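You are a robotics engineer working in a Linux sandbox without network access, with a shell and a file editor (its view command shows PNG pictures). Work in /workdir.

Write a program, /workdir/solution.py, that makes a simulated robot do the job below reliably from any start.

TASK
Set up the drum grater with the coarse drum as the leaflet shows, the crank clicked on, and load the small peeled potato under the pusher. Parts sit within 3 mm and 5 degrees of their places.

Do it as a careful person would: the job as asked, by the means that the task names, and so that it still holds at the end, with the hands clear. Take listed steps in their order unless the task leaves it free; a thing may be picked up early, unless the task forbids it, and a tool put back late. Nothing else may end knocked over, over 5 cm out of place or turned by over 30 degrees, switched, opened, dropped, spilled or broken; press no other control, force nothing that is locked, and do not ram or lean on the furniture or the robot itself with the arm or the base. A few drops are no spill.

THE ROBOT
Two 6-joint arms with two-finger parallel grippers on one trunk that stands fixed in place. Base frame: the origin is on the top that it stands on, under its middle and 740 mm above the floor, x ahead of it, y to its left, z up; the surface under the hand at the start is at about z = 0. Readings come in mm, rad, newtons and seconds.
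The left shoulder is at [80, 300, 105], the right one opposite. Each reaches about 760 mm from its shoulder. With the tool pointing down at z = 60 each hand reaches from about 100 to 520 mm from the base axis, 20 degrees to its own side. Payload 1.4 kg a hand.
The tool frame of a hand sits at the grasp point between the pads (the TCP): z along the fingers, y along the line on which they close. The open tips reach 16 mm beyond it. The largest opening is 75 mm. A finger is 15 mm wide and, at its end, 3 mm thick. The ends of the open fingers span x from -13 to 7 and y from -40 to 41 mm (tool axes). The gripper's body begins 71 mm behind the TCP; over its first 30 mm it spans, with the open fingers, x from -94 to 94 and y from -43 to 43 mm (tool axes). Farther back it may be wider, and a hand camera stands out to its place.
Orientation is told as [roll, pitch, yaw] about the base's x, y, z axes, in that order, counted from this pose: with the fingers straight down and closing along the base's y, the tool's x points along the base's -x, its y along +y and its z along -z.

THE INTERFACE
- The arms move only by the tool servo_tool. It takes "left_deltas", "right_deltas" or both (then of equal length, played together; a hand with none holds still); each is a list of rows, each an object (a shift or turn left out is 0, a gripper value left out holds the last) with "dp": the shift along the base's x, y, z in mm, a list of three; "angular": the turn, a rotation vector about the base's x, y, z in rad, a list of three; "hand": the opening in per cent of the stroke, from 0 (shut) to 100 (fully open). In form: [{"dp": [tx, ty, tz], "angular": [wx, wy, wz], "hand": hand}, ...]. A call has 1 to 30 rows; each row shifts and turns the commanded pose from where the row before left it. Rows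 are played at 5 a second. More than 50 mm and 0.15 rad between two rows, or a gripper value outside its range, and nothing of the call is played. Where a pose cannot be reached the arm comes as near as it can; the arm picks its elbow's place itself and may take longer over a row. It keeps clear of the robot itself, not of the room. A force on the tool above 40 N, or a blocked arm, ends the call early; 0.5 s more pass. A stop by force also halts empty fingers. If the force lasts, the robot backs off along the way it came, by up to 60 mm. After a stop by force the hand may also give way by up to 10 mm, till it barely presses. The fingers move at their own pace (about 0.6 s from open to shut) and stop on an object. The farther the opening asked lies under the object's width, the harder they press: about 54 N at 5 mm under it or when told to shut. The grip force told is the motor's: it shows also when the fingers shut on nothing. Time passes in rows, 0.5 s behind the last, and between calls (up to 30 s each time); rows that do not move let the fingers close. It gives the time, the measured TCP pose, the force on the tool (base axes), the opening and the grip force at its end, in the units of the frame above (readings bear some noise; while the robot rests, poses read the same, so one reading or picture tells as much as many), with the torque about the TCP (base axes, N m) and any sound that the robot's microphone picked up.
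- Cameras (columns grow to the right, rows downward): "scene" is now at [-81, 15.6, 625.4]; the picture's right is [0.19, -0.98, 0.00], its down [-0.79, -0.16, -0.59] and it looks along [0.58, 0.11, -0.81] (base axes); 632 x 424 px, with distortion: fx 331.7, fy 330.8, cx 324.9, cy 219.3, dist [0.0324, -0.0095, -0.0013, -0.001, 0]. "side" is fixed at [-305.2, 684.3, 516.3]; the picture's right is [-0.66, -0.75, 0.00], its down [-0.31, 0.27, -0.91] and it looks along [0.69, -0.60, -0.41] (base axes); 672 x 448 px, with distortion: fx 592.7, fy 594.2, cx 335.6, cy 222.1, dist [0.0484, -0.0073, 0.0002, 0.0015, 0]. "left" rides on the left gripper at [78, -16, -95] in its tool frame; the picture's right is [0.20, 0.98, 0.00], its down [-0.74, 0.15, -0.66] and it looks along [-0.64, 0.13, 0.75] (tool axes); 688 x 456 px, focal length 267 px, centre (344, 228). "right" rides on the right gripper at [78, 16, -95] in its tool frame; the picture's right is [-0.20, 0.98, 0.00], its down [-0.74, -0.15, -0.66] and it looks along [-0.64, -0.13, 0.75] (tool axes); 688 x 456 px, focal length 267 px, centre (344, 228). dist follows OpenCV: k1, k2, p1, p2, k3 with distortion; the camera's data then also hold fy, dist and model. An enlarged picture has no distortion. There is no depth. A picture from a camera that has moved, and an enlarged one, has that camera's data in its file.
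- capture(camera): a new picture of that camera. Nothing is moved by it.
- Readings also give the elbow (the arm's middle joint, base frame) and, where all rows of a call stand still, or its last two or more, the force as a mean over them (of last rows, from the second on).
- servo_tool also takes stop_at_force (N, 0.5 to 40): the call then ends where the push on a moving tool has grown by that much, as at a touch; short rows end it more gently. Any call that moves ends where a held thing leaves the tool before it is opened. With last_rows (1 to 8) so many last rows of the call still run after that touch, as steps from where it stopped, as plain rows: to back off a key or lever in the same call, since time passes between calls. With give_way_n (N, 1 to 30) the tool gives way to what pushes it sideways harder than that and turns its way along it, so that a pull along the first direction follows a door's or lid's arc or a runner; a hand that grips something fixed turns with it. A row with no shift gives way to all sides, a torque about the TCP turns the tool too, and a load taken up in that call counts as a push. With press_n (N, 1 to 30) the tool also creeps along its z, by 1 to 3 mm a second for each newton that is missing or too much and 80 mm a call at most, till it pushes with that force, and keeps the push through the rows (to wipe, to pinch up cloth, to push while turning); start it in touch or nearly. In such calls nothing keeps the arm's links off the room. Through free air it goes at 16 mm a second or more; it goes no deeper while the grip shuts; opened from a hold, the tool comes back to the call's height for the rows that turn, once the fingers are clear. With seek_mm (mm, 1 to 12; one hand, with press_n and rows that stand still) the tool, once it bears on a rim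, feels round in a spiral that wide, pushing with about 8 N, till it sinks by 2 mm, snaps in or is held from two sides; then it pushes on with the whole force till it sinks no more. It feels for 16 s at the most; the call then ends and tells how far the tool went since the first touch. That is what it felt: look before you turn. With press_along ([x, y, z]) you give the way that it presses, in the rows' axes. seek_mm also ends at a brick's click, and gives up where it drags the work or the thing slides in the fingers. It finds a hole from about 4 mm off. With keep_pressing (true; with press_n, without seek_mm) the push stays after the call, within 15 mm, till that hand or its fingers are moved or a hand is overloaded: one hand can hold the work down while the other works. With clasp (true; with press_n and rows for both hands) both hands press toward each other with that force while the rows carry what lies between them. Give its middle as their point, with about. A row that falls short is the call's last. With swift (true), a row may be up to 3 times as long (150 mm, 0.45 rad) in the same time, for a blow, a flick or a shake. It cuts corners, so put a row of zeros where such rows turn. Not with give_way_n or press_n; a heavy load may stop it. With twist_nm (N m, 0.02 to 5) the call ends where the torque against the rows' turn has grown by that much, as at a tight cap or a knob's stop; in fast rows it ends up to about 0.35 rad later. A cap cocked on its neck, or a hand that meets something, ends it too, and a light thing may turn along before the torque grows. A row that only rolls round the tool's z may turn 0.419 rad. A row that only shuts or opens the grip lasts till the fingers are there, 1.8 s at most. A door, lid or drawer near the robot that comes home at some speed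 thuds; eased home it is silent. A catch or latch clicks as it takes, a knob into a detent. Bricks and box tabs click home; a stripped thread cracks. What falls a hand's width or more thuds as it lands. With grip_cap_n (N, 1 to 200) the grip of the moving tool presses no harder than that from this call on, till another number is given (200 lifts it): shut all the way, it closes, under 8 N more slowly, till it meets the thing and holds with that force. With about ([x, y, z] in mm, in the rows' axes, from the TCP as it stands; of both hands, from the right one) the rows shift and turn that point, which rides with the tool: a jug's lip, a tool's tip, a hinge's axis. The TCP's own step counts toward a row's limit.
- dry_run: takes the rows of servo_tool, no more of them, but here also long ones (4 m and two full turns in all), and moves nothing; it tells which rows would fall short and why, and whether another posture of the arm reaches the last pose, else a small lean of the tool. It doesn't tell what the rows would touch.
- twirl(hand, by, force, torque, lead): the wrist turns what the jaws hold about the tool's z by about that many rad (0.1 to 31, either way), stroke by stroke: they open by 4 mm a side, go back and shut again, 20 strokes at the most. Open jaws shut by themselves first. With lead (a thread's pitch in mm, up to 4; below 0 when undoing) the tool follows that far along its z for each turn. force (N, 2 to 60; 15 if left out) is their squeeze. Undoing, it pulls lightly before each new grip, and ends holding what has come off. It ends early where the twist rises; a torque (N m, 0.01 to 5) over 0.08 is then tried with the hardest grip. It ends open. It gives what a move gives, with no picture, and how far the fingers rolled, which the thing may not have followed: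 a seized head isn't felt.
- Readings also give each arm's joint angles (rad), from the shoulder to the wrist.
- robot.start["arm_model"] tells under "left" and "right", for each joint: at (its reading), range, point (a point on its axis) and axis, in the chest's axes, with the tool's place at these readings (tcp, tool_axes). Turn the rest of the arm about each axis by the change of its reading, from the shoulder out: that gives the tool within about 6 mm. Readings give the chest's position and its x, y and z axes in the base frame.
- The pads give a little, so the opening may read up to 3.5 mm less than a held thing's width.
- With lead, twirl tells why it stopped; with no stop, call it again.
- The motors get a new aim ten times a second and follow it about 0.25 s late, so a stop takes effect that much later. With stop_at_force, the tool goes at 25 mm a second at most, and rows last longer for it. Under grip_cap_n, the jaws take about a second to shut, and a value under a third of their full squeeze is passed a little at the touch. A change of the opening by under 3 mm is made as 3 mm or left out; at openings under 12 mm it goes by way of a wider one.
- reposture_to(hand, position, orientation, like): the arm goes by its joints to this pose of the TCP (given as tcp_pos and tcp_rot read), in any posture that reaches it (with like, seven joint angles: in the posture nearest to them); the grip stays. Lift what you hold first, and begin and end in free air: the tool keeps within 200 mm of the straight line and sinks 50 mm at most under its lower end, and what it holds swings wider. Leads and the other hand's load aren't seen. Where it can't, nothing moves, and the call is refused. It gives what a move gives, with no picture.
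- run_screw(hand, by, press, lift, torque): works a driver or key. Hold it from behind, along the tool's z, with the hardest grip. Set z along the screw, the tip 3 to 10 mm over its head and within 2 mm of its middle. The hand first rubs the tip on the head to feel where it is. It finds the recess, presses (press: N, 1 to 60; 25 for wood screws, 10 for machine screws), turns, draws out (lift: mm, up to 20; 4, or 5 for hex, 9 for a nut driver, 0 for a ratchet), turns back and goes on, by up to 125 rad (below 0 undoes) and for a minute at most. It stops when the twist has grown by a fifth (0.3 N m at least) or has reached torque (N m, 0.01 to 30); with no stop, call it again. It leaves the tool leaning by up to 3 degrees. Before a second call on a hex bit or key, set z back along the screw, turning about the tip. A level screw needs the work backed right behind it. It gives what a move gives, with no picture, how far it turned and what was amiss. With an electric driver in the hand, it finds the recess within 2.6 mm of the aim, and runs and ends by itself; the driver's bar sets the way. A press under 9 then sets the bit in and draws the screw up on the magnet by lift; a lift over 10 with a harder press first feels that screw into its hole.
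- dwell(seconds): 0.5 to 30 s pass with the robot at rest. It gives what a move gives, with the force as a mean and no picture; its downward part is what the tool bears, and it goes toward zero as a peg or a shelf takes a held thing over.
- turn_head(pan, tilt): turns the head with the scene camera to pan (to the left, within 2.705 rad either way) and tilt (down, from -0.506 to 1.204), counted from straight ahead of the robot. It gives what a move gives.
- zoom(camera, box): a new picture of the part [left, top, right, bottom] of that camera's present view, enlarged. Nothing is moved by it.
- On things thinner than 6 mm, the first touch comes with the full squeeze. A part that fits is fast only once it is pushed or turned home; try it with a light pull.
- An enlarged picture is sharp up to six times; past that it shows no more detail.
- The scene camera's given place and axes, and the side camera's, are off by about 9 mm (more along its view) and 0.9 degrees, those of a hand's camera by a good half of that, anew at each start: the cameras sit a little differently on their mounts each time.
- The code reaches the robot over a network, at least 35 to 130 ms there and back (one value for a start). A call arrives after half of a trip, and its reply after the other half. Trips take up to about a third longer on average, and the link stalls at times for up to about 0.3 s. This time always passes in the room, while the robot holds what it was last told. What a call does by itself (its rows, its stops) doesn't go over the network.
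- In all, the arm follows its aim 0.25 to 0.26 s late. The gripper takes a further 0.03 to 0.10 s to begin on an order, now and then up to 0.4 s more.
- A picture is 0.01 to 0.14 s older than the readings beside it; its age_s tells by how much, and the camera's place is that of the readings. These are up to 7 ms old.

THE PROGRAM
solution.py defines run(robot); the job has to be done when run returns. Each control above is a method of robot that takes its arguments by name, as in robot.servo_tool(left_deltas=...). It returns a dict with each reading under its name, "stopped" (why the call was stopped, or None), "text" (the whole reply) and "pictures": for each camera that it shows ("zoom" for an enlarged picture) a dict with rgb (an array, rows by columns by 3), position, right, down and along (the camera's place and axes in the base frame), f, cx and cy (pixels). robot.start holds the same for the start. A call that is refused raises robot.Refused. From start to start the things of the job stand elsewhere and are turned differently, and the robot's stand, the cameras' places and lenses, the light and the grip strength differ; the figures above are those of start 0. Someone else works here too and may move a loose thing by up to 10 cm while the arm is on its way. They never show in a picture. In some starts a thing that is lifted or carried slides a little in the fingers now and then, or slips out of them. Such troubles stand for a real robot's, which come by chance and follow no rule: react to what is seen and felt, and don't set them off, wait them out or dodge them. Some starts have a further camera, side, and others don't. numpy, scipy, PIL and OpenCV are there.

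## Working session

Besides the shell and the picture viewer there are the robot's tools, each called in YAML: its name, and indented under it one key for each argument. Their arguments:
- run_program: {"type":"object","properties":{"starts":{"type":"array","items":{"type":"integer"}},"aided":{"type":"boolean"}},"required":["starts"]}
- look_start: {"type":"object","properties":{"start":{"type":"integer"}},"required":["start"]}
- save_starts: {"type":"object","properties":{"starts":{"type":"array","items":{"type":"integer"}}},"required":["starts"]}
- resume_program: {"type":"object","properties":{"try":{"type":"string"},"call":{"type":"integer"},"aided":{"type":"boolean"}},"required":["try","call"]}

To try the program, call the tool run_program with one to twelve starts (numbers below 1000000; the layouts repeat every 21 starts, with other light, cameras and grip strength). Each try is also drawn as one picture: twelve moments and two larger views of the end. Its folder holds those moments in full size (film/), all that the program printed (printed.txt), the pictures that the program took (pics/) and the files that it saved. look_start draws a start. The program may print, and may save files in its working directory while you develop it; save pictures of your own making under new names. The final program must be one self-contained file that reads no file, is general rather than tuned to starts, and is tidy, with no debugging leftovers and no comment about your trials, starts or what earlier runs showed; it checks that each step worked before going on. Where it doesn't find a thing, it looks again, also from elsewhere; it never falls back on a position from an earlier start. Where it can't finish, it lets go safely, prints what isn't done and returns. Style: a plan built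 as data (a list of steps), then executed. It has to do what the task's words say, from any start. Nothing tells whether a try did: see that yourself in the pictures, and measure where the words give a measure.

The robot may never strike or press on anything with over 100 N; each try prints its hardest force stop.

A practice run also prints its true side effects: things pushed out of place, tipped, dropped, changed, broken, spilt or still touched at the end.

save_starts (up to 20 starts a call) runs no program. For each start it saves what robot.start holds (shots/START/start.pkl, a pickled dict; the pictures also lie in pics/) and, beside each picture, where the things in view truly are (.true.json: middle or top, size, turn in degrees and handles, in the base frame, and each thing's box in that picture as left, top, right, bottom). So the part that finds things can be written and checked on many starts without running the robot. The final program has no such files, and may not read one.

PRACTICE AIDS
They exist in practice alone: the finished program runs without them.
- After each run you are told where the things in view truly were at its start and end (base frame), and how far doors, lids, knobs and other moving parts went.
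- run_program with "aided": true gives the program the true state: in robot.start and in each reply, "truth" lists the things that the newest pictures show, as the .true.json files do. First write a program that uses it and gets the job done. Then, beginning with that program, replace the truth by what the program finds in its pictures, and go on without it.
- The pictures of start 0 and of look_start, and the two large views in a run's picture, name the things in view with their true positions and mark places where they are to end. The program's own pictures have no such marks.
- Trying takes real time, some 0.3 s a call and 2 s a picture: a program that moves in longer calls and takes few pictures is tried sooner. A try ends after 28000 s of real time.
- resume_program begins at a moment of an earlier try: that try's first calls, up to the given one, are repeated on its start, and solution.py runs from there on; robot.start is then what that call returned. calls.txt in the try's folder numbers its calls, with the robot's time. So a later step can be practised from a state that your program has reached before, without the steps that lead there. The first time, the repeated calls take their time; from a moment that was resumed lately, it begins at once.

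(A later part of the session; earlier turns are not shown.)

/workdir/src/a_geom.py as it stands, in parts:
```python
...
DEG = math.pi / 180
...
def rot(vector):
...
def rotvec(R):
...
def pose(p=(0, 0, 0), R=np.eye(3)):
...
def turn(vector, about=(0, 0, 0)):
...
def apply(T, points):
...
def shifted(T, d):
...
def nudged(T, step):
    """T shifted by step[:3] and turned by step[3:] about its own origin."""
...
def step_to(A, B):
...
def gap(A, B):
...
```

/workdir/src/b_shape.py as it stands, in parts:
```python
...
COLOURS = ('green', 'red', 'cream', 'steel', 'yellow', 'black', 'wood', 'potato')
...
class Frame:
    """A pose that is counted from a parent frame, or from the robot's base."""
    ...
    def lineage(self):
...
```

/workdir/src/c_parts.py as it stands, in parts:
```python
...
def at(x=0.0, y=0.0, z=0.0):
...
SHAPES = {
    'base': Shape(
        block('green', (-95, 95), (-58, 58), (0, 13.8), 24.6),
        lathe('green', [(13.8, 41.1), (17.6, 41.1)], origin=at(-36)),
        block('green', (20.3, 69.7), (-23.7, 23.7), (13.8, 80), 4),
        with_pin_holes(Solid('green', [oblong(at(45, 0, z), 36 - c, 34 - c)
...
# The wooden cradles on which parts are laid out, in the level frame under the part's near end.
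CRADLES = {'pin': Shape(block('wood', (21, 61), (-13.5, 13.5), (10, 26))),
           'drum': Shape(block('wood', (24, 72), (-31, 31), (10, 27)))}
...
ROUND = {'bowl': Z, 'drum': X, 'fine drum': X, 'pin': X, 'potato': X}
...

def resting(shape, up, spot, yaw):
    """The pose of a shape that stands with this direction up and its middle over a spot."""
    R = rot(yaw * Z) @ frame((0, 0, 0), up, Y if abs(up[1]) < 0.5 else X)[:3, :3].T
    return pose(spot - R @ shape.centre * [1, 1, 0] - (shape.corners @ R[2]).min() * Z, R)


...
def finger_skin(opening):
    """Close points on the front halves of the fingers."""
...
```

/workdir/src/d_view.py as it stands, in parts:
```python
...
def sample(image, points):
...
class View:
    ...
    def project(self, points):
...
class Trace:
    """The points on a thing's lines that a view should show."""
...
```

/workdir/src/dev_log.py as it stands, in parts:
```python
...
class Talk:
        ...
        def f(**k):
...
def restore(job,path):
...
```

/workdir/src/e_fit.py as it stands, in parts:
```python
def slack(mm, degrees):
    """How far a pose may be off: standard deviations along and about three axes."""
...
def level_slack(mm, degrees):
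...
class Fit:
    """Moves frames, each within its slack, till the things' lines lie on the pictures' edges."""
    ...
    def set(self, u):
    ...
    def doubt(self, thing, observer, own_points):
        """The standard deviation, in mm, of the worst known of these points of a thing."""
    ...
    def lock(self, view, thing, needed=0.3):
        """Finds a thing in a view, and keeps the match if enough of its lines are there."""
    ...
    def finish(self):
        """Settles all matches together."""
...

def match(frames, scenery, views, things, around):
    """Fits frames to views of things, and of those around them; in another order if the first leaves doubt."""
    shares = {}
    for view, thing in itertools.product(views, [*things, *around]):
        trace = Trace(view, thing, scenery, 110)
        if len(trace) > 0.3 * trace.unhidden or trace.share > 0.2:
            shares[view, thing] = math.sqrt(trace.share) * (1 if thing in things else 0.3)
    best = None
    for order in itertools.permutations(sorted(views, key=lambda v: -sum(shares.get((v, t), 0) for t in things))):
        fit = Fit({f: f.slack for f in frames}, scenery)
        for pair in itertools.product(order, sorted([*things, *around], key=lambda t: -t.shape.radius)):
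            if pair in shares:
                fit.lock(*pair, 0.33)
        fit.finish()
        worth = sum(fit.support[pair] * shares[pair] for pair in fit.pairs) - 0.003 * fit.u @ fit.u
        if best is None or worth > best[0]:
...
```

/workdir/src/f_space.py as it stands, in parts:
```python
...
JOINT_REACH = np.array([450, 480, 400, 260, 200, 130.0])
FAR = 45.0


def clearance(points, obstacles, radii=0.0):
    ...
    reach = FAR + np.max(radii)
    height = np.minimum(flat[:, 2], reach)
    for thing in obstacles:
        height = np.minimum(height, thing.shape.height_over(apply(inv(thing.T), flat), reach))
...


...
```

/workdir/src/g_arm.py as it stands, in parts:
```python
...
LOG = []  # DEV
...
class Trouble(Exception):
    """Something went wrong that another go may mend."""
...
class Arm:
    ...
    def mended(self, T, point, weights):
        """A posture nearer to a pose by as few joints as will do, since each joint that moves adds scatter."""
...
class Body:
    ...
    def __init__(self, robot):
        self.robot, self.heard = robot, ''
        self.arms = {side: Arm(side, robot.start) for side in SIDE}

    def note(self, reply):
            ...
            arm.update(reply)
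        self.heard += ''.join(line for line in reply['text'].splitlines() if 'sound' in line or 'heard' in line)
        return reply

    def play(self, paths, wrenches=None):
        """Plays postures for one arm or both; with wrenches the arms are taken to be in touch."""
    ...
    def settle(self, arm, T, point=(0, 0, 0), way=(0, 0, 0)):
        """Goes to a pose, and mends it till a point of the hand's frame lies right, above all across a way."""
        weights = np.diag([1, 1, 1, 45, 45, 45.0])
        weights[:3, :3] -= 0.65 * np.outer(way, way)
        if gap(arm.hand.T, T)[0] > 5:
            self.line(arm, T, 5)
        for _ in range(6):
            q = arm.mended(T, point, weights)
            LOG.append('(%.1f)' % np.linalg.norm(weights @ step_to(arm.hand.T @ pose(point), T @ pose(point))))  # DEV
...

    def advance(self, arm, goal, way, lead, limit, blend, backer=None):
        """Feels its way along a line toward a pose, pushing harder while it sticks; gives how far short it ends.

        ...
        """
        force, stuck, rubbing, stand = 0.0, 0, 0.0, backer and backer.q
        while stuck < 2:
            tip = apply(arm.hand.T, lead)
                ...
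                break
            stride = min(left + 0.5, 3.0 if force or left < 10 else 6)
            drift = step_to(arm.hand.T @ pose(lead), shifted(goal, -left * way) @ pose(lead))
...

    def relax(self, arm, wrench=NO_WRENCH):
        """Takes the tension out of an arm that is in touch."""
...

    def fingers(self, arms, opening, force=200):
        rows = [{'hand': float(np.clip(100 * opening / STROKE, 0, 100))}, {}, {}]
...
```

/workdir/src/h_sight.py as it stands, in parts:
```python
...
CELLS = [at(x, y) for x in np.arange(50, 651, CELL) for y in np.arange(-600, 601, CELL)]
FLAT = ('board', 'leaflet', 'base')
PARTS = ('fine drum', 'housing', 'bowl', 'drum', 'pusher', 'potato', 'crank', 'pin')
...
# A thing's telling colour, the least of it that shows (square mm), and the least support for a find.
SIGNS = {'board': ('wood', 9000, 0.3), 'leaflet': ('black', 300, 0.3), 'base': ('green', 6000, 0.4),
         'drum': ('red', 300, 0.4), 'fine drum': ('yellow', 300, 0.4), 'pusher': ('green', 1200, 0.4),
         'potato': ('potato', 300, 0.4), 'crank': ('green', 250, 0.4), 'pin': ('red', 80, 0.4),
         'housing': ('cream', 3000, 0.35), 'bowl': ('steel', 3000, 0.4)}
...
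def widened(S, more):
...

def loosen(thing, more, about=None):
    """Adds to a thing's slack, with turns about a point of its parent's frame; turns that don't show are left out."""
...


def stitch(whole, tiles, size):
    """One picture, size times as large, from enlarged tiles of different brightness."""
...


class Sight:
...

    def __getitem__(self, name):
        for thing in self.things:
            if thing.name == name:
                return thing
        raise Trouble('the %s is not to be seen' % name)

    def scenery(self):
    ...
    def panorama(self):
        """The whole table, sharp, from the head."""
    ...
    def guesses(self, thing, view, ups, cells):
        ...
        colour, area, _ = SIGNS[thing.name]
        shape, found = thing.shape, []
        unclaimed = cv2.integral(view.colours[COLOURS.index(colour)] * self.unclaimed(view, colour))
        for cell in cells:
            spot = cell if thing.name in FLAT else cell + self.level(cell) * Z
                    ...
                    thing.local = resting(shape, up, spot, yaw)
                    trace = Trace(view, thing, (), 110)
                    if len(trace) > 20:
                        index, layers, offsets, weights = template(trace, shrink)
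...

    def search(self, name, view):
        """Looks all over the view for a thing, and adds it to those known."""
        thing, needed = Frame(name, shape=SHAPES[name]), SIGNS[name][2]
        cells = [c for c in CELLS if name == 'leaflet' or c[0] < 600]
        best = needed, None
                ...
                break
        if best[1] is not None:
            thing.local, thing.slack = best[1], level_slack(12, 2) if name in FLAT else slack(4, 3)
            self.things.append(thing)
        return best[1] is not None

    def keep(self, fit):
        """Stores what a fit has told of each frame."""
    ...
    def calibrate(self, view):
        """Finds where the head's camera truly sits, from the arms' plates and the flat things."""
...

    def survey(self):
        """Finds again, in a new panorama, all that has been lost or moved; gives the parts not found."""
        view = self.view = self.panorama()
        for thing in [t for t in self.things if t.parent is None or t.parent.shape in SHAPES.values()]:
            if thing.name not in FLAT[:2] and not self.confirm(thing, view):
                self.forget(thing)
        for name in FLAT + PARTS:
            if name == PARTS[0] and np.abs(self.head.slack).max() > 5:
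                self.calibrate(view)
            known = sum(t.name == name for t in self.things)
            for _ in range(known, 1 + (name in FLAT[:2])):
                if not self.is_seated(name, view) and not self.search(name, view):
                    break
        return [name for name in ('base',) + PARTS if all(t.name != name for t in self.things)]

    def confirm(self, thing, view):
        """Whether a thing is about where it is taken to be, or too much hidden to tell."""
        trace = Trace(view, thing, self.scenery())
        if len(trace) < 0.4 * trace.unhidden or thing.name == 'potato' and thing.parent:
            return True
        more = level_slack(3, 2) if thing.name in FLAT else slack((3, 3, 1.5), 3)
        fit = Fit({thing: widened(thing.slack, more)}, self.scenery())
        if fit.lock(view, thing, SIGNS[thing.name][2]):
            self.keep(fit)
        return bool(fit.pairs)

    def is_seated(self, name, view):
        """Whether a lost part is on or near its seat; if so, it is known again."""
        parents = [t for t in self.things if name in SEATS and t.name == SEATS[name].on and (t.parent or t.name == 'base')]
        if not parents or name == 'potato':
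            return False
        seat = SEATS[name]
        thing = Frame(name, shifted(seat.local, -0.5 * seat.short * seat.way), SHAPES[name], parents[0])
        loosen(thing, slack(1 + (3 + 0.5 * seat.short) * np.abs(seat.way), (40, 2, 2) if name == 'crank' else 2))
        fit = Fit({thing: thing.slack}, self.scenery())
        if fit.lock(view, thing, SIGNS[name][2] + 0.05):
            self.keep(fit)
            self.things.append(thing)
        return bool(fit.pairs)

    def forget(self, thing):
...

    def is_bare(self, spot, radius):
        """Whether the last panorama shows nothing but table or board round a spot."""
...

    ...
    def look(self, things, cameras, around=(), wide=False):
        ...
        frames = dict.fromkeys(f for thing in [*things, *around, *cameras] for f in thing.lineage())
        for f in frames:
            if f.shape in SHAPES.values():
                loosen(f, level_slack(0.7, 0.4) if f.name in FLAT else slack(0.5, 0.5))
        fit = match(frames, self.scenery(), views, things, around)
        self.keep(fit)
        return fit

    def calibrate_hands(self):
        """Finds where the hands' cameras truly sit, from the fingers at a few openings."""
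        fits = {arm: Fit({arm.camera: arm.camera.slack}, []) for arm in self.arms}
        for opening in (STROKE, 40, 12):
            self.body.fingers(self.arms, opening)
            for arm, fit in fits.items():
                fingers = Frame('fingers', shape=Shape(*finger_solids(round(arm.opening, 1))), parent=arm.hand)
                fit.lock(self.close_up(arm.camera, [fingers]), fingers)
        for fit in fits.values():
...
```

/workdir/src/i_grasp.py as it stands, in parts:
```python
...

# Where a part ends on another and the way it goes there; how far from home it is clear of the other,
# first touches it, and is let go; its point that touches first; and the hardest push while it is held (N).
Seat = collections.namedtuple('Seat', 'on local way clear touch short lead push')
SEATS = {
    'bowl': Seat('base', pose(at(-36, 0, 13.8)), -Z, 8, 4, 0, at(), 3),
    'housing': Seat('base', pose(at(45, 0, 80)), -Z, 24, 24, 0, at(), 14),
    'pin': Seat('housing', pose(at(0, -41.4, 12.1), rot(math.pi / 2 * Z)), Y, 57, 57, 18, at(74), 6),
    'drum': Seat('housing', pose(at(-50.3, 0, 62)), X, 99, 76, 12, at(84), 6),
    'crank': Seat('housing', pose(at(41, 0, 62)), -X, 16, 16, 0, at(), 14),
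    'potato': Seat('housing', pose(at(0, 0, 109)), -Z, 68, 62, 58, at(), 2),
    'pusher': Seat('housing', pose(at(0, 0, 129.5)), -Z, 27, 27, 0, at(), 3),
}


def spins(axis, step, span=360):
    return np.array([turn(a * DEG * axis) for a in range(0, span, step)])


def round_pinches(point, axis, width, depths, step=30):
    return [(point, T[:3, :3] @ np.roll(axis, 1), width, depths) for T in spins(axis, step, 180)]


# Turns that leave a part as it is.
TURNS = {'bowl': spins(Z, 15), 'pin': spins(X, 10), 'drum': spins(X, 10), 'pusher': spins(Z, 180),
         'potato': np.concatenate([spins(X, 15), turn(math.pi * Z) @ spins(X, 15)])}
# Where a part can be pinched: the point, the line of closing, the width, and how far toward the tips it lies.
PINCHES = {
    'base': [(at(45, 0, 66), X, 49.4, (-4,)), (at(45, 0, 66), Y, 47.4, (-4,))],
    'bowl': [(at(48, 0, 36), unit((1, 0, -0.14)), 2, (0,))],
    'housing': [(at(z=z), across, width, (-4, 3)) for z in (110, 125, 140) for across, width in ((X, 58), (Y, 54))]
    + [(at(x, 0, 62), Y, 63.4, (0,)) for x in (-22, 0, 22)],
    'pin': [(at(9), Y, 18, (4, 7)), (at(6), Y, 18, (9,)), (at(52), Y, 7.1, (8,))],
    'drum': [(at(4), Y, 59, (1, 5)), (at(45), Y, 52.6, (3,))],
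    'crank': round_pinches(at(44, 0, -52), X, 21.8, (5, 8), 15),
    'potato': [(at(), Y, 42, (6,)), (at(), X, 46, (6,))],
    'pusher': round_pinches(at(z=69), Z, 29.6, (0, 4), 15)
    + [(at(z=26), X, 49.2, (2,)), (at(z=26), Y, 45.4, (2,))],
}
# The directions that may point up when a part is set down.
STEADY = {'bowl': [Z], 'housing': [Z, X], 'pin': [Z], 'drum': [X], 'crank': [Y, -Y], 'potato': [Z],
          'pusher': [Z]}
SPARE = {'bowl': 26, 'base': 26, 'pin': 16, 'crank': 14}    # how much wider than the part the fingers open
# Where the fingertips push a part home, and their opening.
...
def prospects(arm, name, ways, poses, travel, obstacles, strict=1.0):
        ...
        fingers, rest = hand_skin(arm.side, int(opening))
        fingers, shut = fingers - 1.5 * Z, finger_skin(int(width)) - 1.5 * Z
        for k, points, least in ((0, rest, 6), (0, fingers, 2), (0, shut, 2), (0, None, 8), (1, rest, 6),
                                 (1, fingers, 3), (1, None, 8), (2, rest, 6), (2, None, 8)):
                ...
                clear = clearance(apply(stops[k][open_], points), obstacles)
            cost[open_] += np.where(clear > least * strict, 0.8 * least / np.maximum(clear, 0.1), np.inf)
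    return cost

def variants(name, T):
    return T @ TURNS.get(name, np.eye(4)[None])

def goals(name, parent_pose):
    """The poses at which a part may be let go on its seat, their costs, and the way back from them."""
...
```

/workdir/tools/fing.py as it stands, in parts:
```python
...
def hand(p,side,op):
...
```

View /workdir/view/a.png

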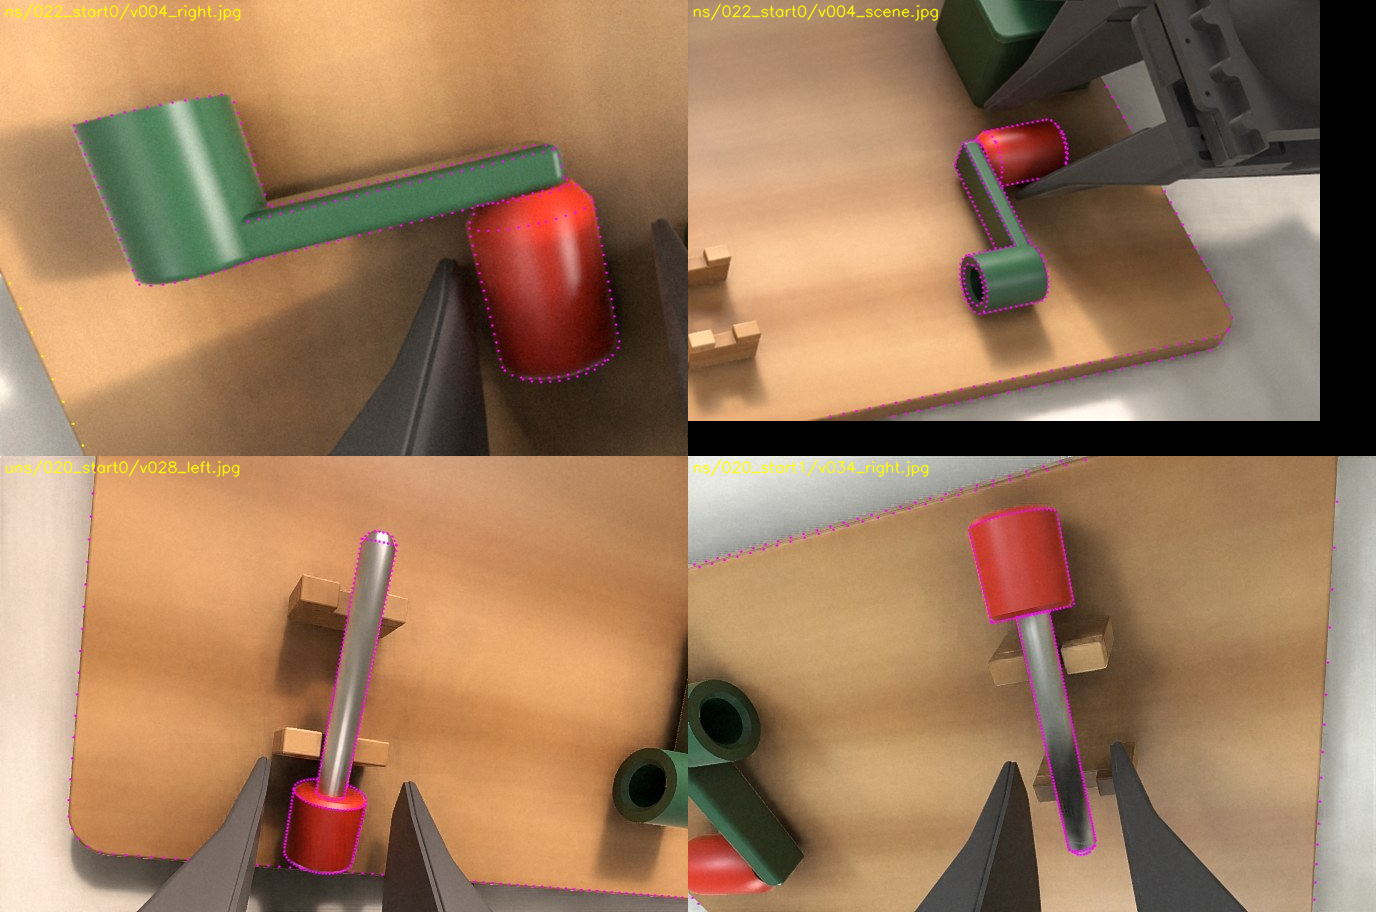

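```bash
cd /workdir
python - <<'E'
import re
def sub(p,old,new,count=1):
    s=open(p).read(); assert old in s,(p,old); open(p,'w').write(s.replace(old,new,count))
def between(p,a,b,new):
    s=open(p).read(); i=s.index(a); j=s.index(b,i) if b else len(s); open(p,'w').write(s[:i]+new+s[j:])

# ---- seats move to the parts file
p='src/i_grasp.py'
between(p,"# Where a part ends on another","# Where a part can be pinched","""def round_pinches(point, axis, width, depths, step=30):
    return [(point, T[:3, :3] @ np.roll(axis, 1), width, depths) for T in spins(axis, step, 180)]


""")
between(p,"def variants(name, T):","def goals(","")
sub(p,"'pin': [(at(9), Y, 18, (4, 7)), (at(6), Y, 18, (9,)), (at(52), Y, 7.1, (8,))],","'pin': [(at(9), Y, 18, (4, 7, 9.5)), (at(6), Y, 18, (9.5,)), (at(52), Y, 7.1, (9.5,)), (at(60), Y, 7.1, (9.5,))],")
sub(p,"X, 21.8, (5, 8), 15)","X, 21.8, (5, 9), 15)")
sub(p,"fingers, shut = fingers - 1.5 * Z, finger_skin(int(width)) - 1.5 * Z","fingers, shut = fingers + Z, finger_skin(int(width)) + Z")
sub(p,"((0, rest, 6), (0, fingers, 2), (0, shut, 2),","((0, rest, 6), (0, fingers, 1.5), (0, shut, 1.5),")
sub(p,"0.8 * least / np.maximum(clear, 0.1)","0.8 * max(least, 3) / np.maximum(clear, 0.1)")
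sub(p,"'pin': 16, 'crank': 14}","'pin': 20, 'crank': 14}")
p='src/c_parts.py'
sub(p,"(21, 61), (-13.5, 13.5), (10, 26)","(21, 61), (-15, 15), (10, 26)")
sub(p,"def resting(shape",'''# Where a part ends on another and the way it goes there; how far from home it is clear of the other,
# first touches it, and is let go; its point that touches first; the hardest push at the entry and after it (N);
# and its play across the way.
Seat = collections.namedtuple('Seat', 'on local way clear touch short lead nudge push play')
SEATS = {
    'bowl': Seat('base', pose(at(-36, 0, 13.8)), -Z, 8, 4, 1.5, at(), 2, 2, 2.5),
    'housing': Seat('base', pose(at(45, 0, 80)), -Z, 24, 24, 0, at(), 7, 12, 0.7),
    'pin': Seat('housing', pose(at(0, -41.4, 12.1), rot(math.pi / 2 * Z)), Y, 57, 57, 18, at(74), 3.5, 6, 0.5),
    'drum': Seat('housing', pose(at(-50.3, 0, 61.4)), X, 99, 76, 12, at(84), 3.5, 6, 0.6),
    'crank': Seat('housing', pose(at(41, 0, 61.6)), -X, 16, 16, 0, at(), 4, 30, 0.6),
    'potato': Seat('housing', pose(at(0, 0, 109)), -Z, 68, 62, 54, at(), 2, 2, 3),
    'pusher': Seat('housing', pose(at(0, 0, 129.5)), -Z, 27, 27, 5, at(), 3, 3, 1),
}


def spins(axis, step, span=360):
    return np.array([turn(a * DEG * axis) for a in range(0, span, step)])


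# Turns that leave a part as it is.
TURNS = {'bowl': spins(Z, 15), 'pin': spins(X, 10), 'drum': spins(X, 10), 'pusher': spins(Z, 180),
         'potato': np.concatenate([spins(X, 15), turn(math.pi * Z) @ spins(X, 15)])}


def variants(name, T):
    return T @ TURNS.get(name, np.eye(4)[None])


def on_seat(thing):
    return thing.name in SEATS and thing.parent is not None and thing.parent.name == SEATS[thing.name].on


def miss(thing):
    """How far a part is from its seat: along its way, across it, and in angle."""
    seat = SEATS[thing.name]
    middle = at() if thing.name == 'crank' else thing.shape.centre
    off = apply(seat.local, middle) - apply(thing.local, middle)
    along, R = off @ seat.way, seat.local[:3, :3].T @ thing.local[:3, :3]
    if thing.name in ROUND:
        angle = math.acos(min(1, ROUND[thing.name] @ R @ ROUND[thing.name]))
    else:
        angle = min(np.linalg.norm(rotvec(R @ T[:3, :3])) for T in variants(thing.name, np.eye(4)))
    return along, np.linalg.norm(off - along * seat.way), angle


def in_line(thing):
    """The pose nearest to a part's own that lies squarely on the way to its seat."""
    seat = SEATS[thing.name]
    R = seat.local[:3, :3].T @ thing.local[:3, :3]
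    axis = X if thing.name == 'crank' else ROUND.get(thing.name)
    if axis is None:
        home = min(variants(thing.name, seat.local), key=lambda T: gap(T, thing.local)[1])
    else:
        home = seat.local @ pose(R=rot(np.cross(R @ axis, axis)) @ R)
        home[:3, :3] = Rotation.from_matrix(home[:3, :3]).as_matrix()
    return shifted(home, -miss(thing)[0] * seat.way)


def resting(shape''')

# ---- match with a wider second go
p='src/e_fit.py'
between(p,"def match(frames",None,'''def match(slacks, scenery, views, things, around):
    """Fits frames to views of things, and of those around them; in another order if the first leaves doubt.

    slacks holds one or more choices of slack for each frame; a later one is tried where an earlier one fails.
    Gives the best fit, and the pairs of a view and a thing that it should have matched.
    """
    shares = {}
    for view, thing in itertools.product(views, [*things, *around]):
        trace = Trace(view, thing, scenery, 110)
        if len(trace) >= 14 and (len(trace) > 0.3 * trace.unhidden or trace.share > 0.2):
            shares[view, thing] = math.sqrt(trace.share) * (1 if thing in things else 0.3)
    wanted, results = [pair for pair in shares if pair[1] in things], []
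    for level, choice in enumerate(slacks):
        for order in itertools.permutations(sorted(views, key=lambda v: -sum(shares.get((v, t), 0) for t in things))):
            fit = Fit(choice, scenery)
            for pair in itertools.product(order, sorted([*things, *around], key=lambda t: -t.shape.radius)):
                if pair in shares:
                    fit.lock(*pair, 0.33)
            fit.finish()
            worth = sum(fit.support[pair] * shares[pair] for pair in fit.pairs) - 0.003 * fit.u @ fit.u - 0.05 * level
            least = min([fit.support[pair] for pair in wanted], default=1) * (fit.u @ fit.u < 45)
            results.append((worth, least, fit.u, fit))
            fit.set(0 * fit.u)
            if least > 0.58:
                break
        _, least, u, fit = max(results, key=lambda result: result[0])
        if least > 0.45:
            break
    fit.set(u)
    return fit, wanted
''')

p='src/h_sight.py'
between(p,"def loosen(thing","def stitch(",'''def loosened(thing, more, about=None):
    """A thing's slack and more, with turns about a point of its parent's frame; turns that don't show are left out."""
    more = more.copy()
    if about is not None:
        more[:3] += np.cross(more[3:].T, thing.local[:3, 3] - about).T
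    S = widened(thing.slack, more)
    if thing.name in ROUND:
        axis = thing.local[:3, :3] @ ROUND[thing.name]
        S[3:] -= (np.eye(3) if thing.name == 'potato' else np.outer(axis, axis)) @ S[3:]
    return S


def loosen(thing, more, about=None):
    thing.slack = loosened(thing, more, about)


def reseat(thing, memory=0.0, along=0.5):
    """Draws what is believed of a seated part back into its seat's play, keeping a share of the rest."""
    seat, T = SEATS[thing.name], in_line(thing)
    thing.local, thing.slack = nudged(T, memory * step_to(T, thing.local)), memory * thing.slack
    way, fresh = np.abs(seat.way), math.sqrt(1 - memory ** 2)
    loosen(thing, slack(along * way + fresh * seat.play * (1 - way), fresh * 1.2 + way * along * (thing.name == 'crank')))


def astray(thing):
    """The slack for a thing that is not just where it was: slid in the fingers, along its seat, or on the table."""
    if on_seat(thing):
        return loosened(thing, slack(1.5 + 5 * np.abs(SEATS[thing.name].way), 4))
    if thing.parent:
        return loosened(thing, slack((8, 2, 8), (5, 14, 5)), at())
    return loosened(thing, level_slack(10, 7) if thing.name in FLAT else slack((11, 11, 3), (5, 5, 13)))


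''')
sub(p,"""        shape, found = thing.shape, []
""","""        shape, found = thing.shape, []
        carried = [t for t in self.things if thing in t.lineage()]
""")
sub(p,"trace = Trace(view, thing, (), 110)\n                    if len(trace) > 20:","trace = Trace(view, thing, carried, 110)\n                    if len(trace) > 20:")
sub(p,"'base': ('green', 6000, 0.4)","'base': ('green', 4500, 0.4)")
between(p,"    def search(self, name, view):","        cells = [c for c in CELLS","""    def search(self, thing, view):
        \"\"\"Looks all over the view for a thing, and adds it to those known.\"\"\"
        name, needed, before = thing.name, SIGNS[thing.name][2], thing.local
""")
sub(p,"""        if best[1] is not None:
            thing.local, thing.slack = best[1], level_slack(12, 2) if name in FLAT else slack(4, 3)
            self.things.append(thing)
""","""        thing.local = before if best[1] is None else best[1]
        if best[1] is not None:
            thing.slack = level_slack(12, 2) if name in FLAT else slack(4, 3)
            self.things.append(thing)
""")
between(p,"    def survey(self):","    def is_bare(",'''    def survey(self):
        """Finds again, in a new panorama, all that has been lost or moved; gives the parts not found."""
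        view = self.view = self.panorama()
        for thing in sorted(self.things, key=lambda t: len(t.lineage())):
            if thing in self.things and thing.name != 'leaflet' and not self.confirm(thing, view):
                if thing.name not in FLAT:
                    self.forget(thing)
                else:
                    self.things.remove(thing)
                    if not self.search(thing, view):
                        self.things.append(thing)
        for name in FLAT + PARTS:
            if name == PARTS[0] and np.abs(self.head.slack).max() > 5:
                self.calibrate(view)
            for _ in range(sum(t.name == name for t in self.things), 1 + (name in FLAT[:2])):
                if not self.is_seated(name, view) and not self.search(Frame(name, shape=SHAPES[name]), view):
                    break
        return [name for name in ('base',) + PARTS if not self.get(name)]

    def confirm(self, thing, view):
        """Whether a thing is about where it is taken to be, or too much hidden to tell."""
        trace = Trace(view, thing, self.scenery())
        if on_seat(thing) and thing.name == 'potato':
            return self.hopper_is_loaded(view)
        if len(trace) < 0.4 * trace.unhidden and not on_seat(thing) or any(arm.held is thing for arm in self.arms):
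            return True
        if on_seat(thing):
            reseat(thing, 0.7, 2)
        else:
            loosen(thing, level_slack(2, 1.5) if thing.name in FLAT else slack((2, 2, 1), 2))
        fit = Fit({thing: thing.slack}, self.scenery())
        if fit.lock(view, thing, SIGNS[thing.name][2]):
            self.keep(fit)
        LOG.append('%s%d' % (thing.name[:3], 100 * fit.support.get((view, thing), 0)))  # DEV
        return bool(fit.pairs)

    def is_seated(self, name, view):
        """Whether a lost part is on its way into its seat; if so, it is known again."""
        seat = SEATS.get(name)
        parent = seat and self.get(seat.on)
        if not parent or parent.name != 'base' and not on_seat(parent):
            return False
        thing, finds = Frame(name, seat.local, SHAPES[name], parent), []
        if name == 'potato':
            finds = [(1, thing.local, thing.slack)] * self.hopper_is_loaded(view)
        else:
            turns = [turn(a * DEG * X) for a in range(-48, 97, 16)] if name == 'crank' else [np.eye(4)]
            for short, T in itertools.product(np.arange(-16 * (name == 'pusher'), seat.touch - 3, 12), turns):
                thing.local, thing.slack = shifted(seat.local @ T, -short * seat.way), np.zeros((6, 6))
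                reseat(thing, 0, 5)
                fit = Fit({thing: thing.slack}, self.scenery())
                if fit.lock(view, thing, SIGNS[name][2]):
                    self.keep(fit)
                    finds.append((fit.support[view, thing], thing.local, thing.slack))
        if finds:
            _, thing.local, thing.slack = max(finds, key=lambda find: find[0])
            self.things.append(thing)
            LOG.append('seated %s %.2f' % (name, _))  # DEV
        return bool(finds)

    def hopper_is_loaded(self, view):
        """Whether the potato shows in the hopper, or holds the pusher up."""
        pusher = self.get('pusher')
        if pusher and on_seat(pusher):
            return bool(miss(pusher)[0] > -10)
        mouth = apply(self['housing'].T, [at(x, y, 156) for x in range(-22, 23, 2) for y in range(-20, 21, 2)])
        share = sample(view.colours[COLOURS.index('potato')], view.project(mouth)).mean()
        LOG.append('hopper %.2f' % share)  # DEV
        return bool(share > 0.08)

    def forget(self, thing):
        self.things = [t for t in self.things if thing not in t.lineage()]

''')
sub(p,'''    def __getitem__(self, name):
        for thing in self.things:
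            if thing.name == name:
                return thing
        raise Trouble('the %s is not to be seen' % name)
''','''    def get(self, name):
        return next((thing for thing in self.things if thing.name == name), None)

    def __getitem__(self, name):
        if not self.get(name):
            raise Trouble('the %s is not to be seen' % name)
        return self.get(name)
''')
between(p,"        for f in frames:\n            if f.shape in SHAPES.values():","    def calibrate_hands","""        for f in frames:
            if on_seat(f):
                reseat(f, 0.7)
            elif f.shape in SHAPES.values():
                loosen(f, level_slack(0.7, 0.4) if f.name in FLAT else slack(0.5, 0.5))
        slacks = {f: f.slack for f in frames}
        wider = {**slacks, **{f: astray(f) for f in (*things, *(t.lineage()[-1] for t in things if on_seat(t)))}}
        fit, wanted = match([slacks, wider], self.scenery(), views, things, around)
        self.keep(fit)
        for thing in things:
            if any(t is thing for _, t in wanted) and not any(t is thing for _, t in fit.pairs):
                raise Trouble('the %s is not where it was' % thing.name)
        return fit

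""")

p='src/g_arm.py'
sub(p,"self.robot, self.heard = robot, ''","self.robot, self.clicks = robot, 0")
sub(p,"""        self.heard += ''.join(line for line in reply['text'].splitlines() if 'sound' in line or 'heard' in line)
""","""        self.clicks += bool(re.search(r'heard.*(snap|click)', reply['text']))
""")
sub(p,"""        force, stuck, rubbing, stand = 0.0, 0, 0.0, backer and backer.q
        while stuck < 2:""","""        force, stuck, rubbing, stand, clicks = 0.0, 0, 0.0, backer and backer.q, self.clicks
        while stuck < 2 and self.clicks == clicks:""")
sub(p,"stride = min(left + 0.5, 3.0 if force or left < 10 else 6)","stride = min(left + 0.5, 3.0 if force or left < 10 or blend(left) == 1 else 6)")
sub(p,'''        """Goes to a pose, and mends it till a point of the hand's frame lies right, above all across a way."""''',
'''        """Goes to a pose, and mends it till a point of the hand's frame lies right, above all across a way.

        Gives how far off the hand stays.
        """''')
between(p,"        for _ in range(6):\n            q = arm.mended","    def advance(",'''        offs = []
        for count in range(7):
            q = arm.mended(T, point, weights)
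            offs.append(np.linalg.norm(weights @ step_to(arm.hand.T @ pose(point), T @ pose(point))))
            LOG.append('(%.1f' % offs[-1] + (' F%.0f)' % np.linalg.norm(arm.force) if offs[-1] > 2 else ')'))  # DEV
            is_blocked = count >= 2 and min(offs[-3:]) > 2 and np.ptp(offs[-3:]) < 0.8
            if count == 6 or offs[-1] < 0.55 or is_blocked or np.abs(q - arm.q).max() < 0.0012:
                break
            self.play({arm: [q]})
        return offs[-1]

''')
between(p,"    def relax(self, arm","    def fingers(",'''    def relax(self, *arms):
        """Takes the tension out of arms that are in touch."""
        for _ in range(1 + any(np.linalg.norm(arm.force) > 7 for arm in arms)):
            self.play({arm: [arm.q, arm.q] for arm in arms}, {})

''')
p='src/f_space.py'
sub(p,"FAR = 45.0\n","FAR = 45.0\nROOM_MIDDLE, ROOM_HALF = np.array([200, 0]), np.array([520, 700])    # the arms stay over the table\n")
sub(p,"""    height = np.minimum(flat[:, 2], reach)
""","""    height = np.minimum(np.minimum(flat[:, 2], reach), (ROOM_HALF - np.abs(flat[:, :2] - ROOM_MIDDLE)).min(1))
""")
E
grep -n "def relax" -A8 src/g_arm.py; cat tools/build.py
```

```text
245:    def relax(self, *arms):
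246-        """Takes the tension out of arms that are in touch."""
247-        for _ in range(1 + any(np.linalg.norm(arm.force) > 7 for arm in arms)):
248-            self.play({arm: [arm.q, arm.q] for arm in arms}, {})
249-
250-    def fingers(self, arms, opening, force=200):
251-        rows = [{'hand': float(np.clip(100 * opening / STROKE, 0, 100))}, {}, {}]
252-        self.note(self.robot.servo_tool(**{arm.side + '_deltas': rows for arm in arms}, grip_cap_n=force))
import sys
open('/workdir/solution.py','w').write('\n\n'.join(open(f'/workdir/src/{n}.py').read().strip('\n')+'\n' for n in sys.argv[1:]))
```

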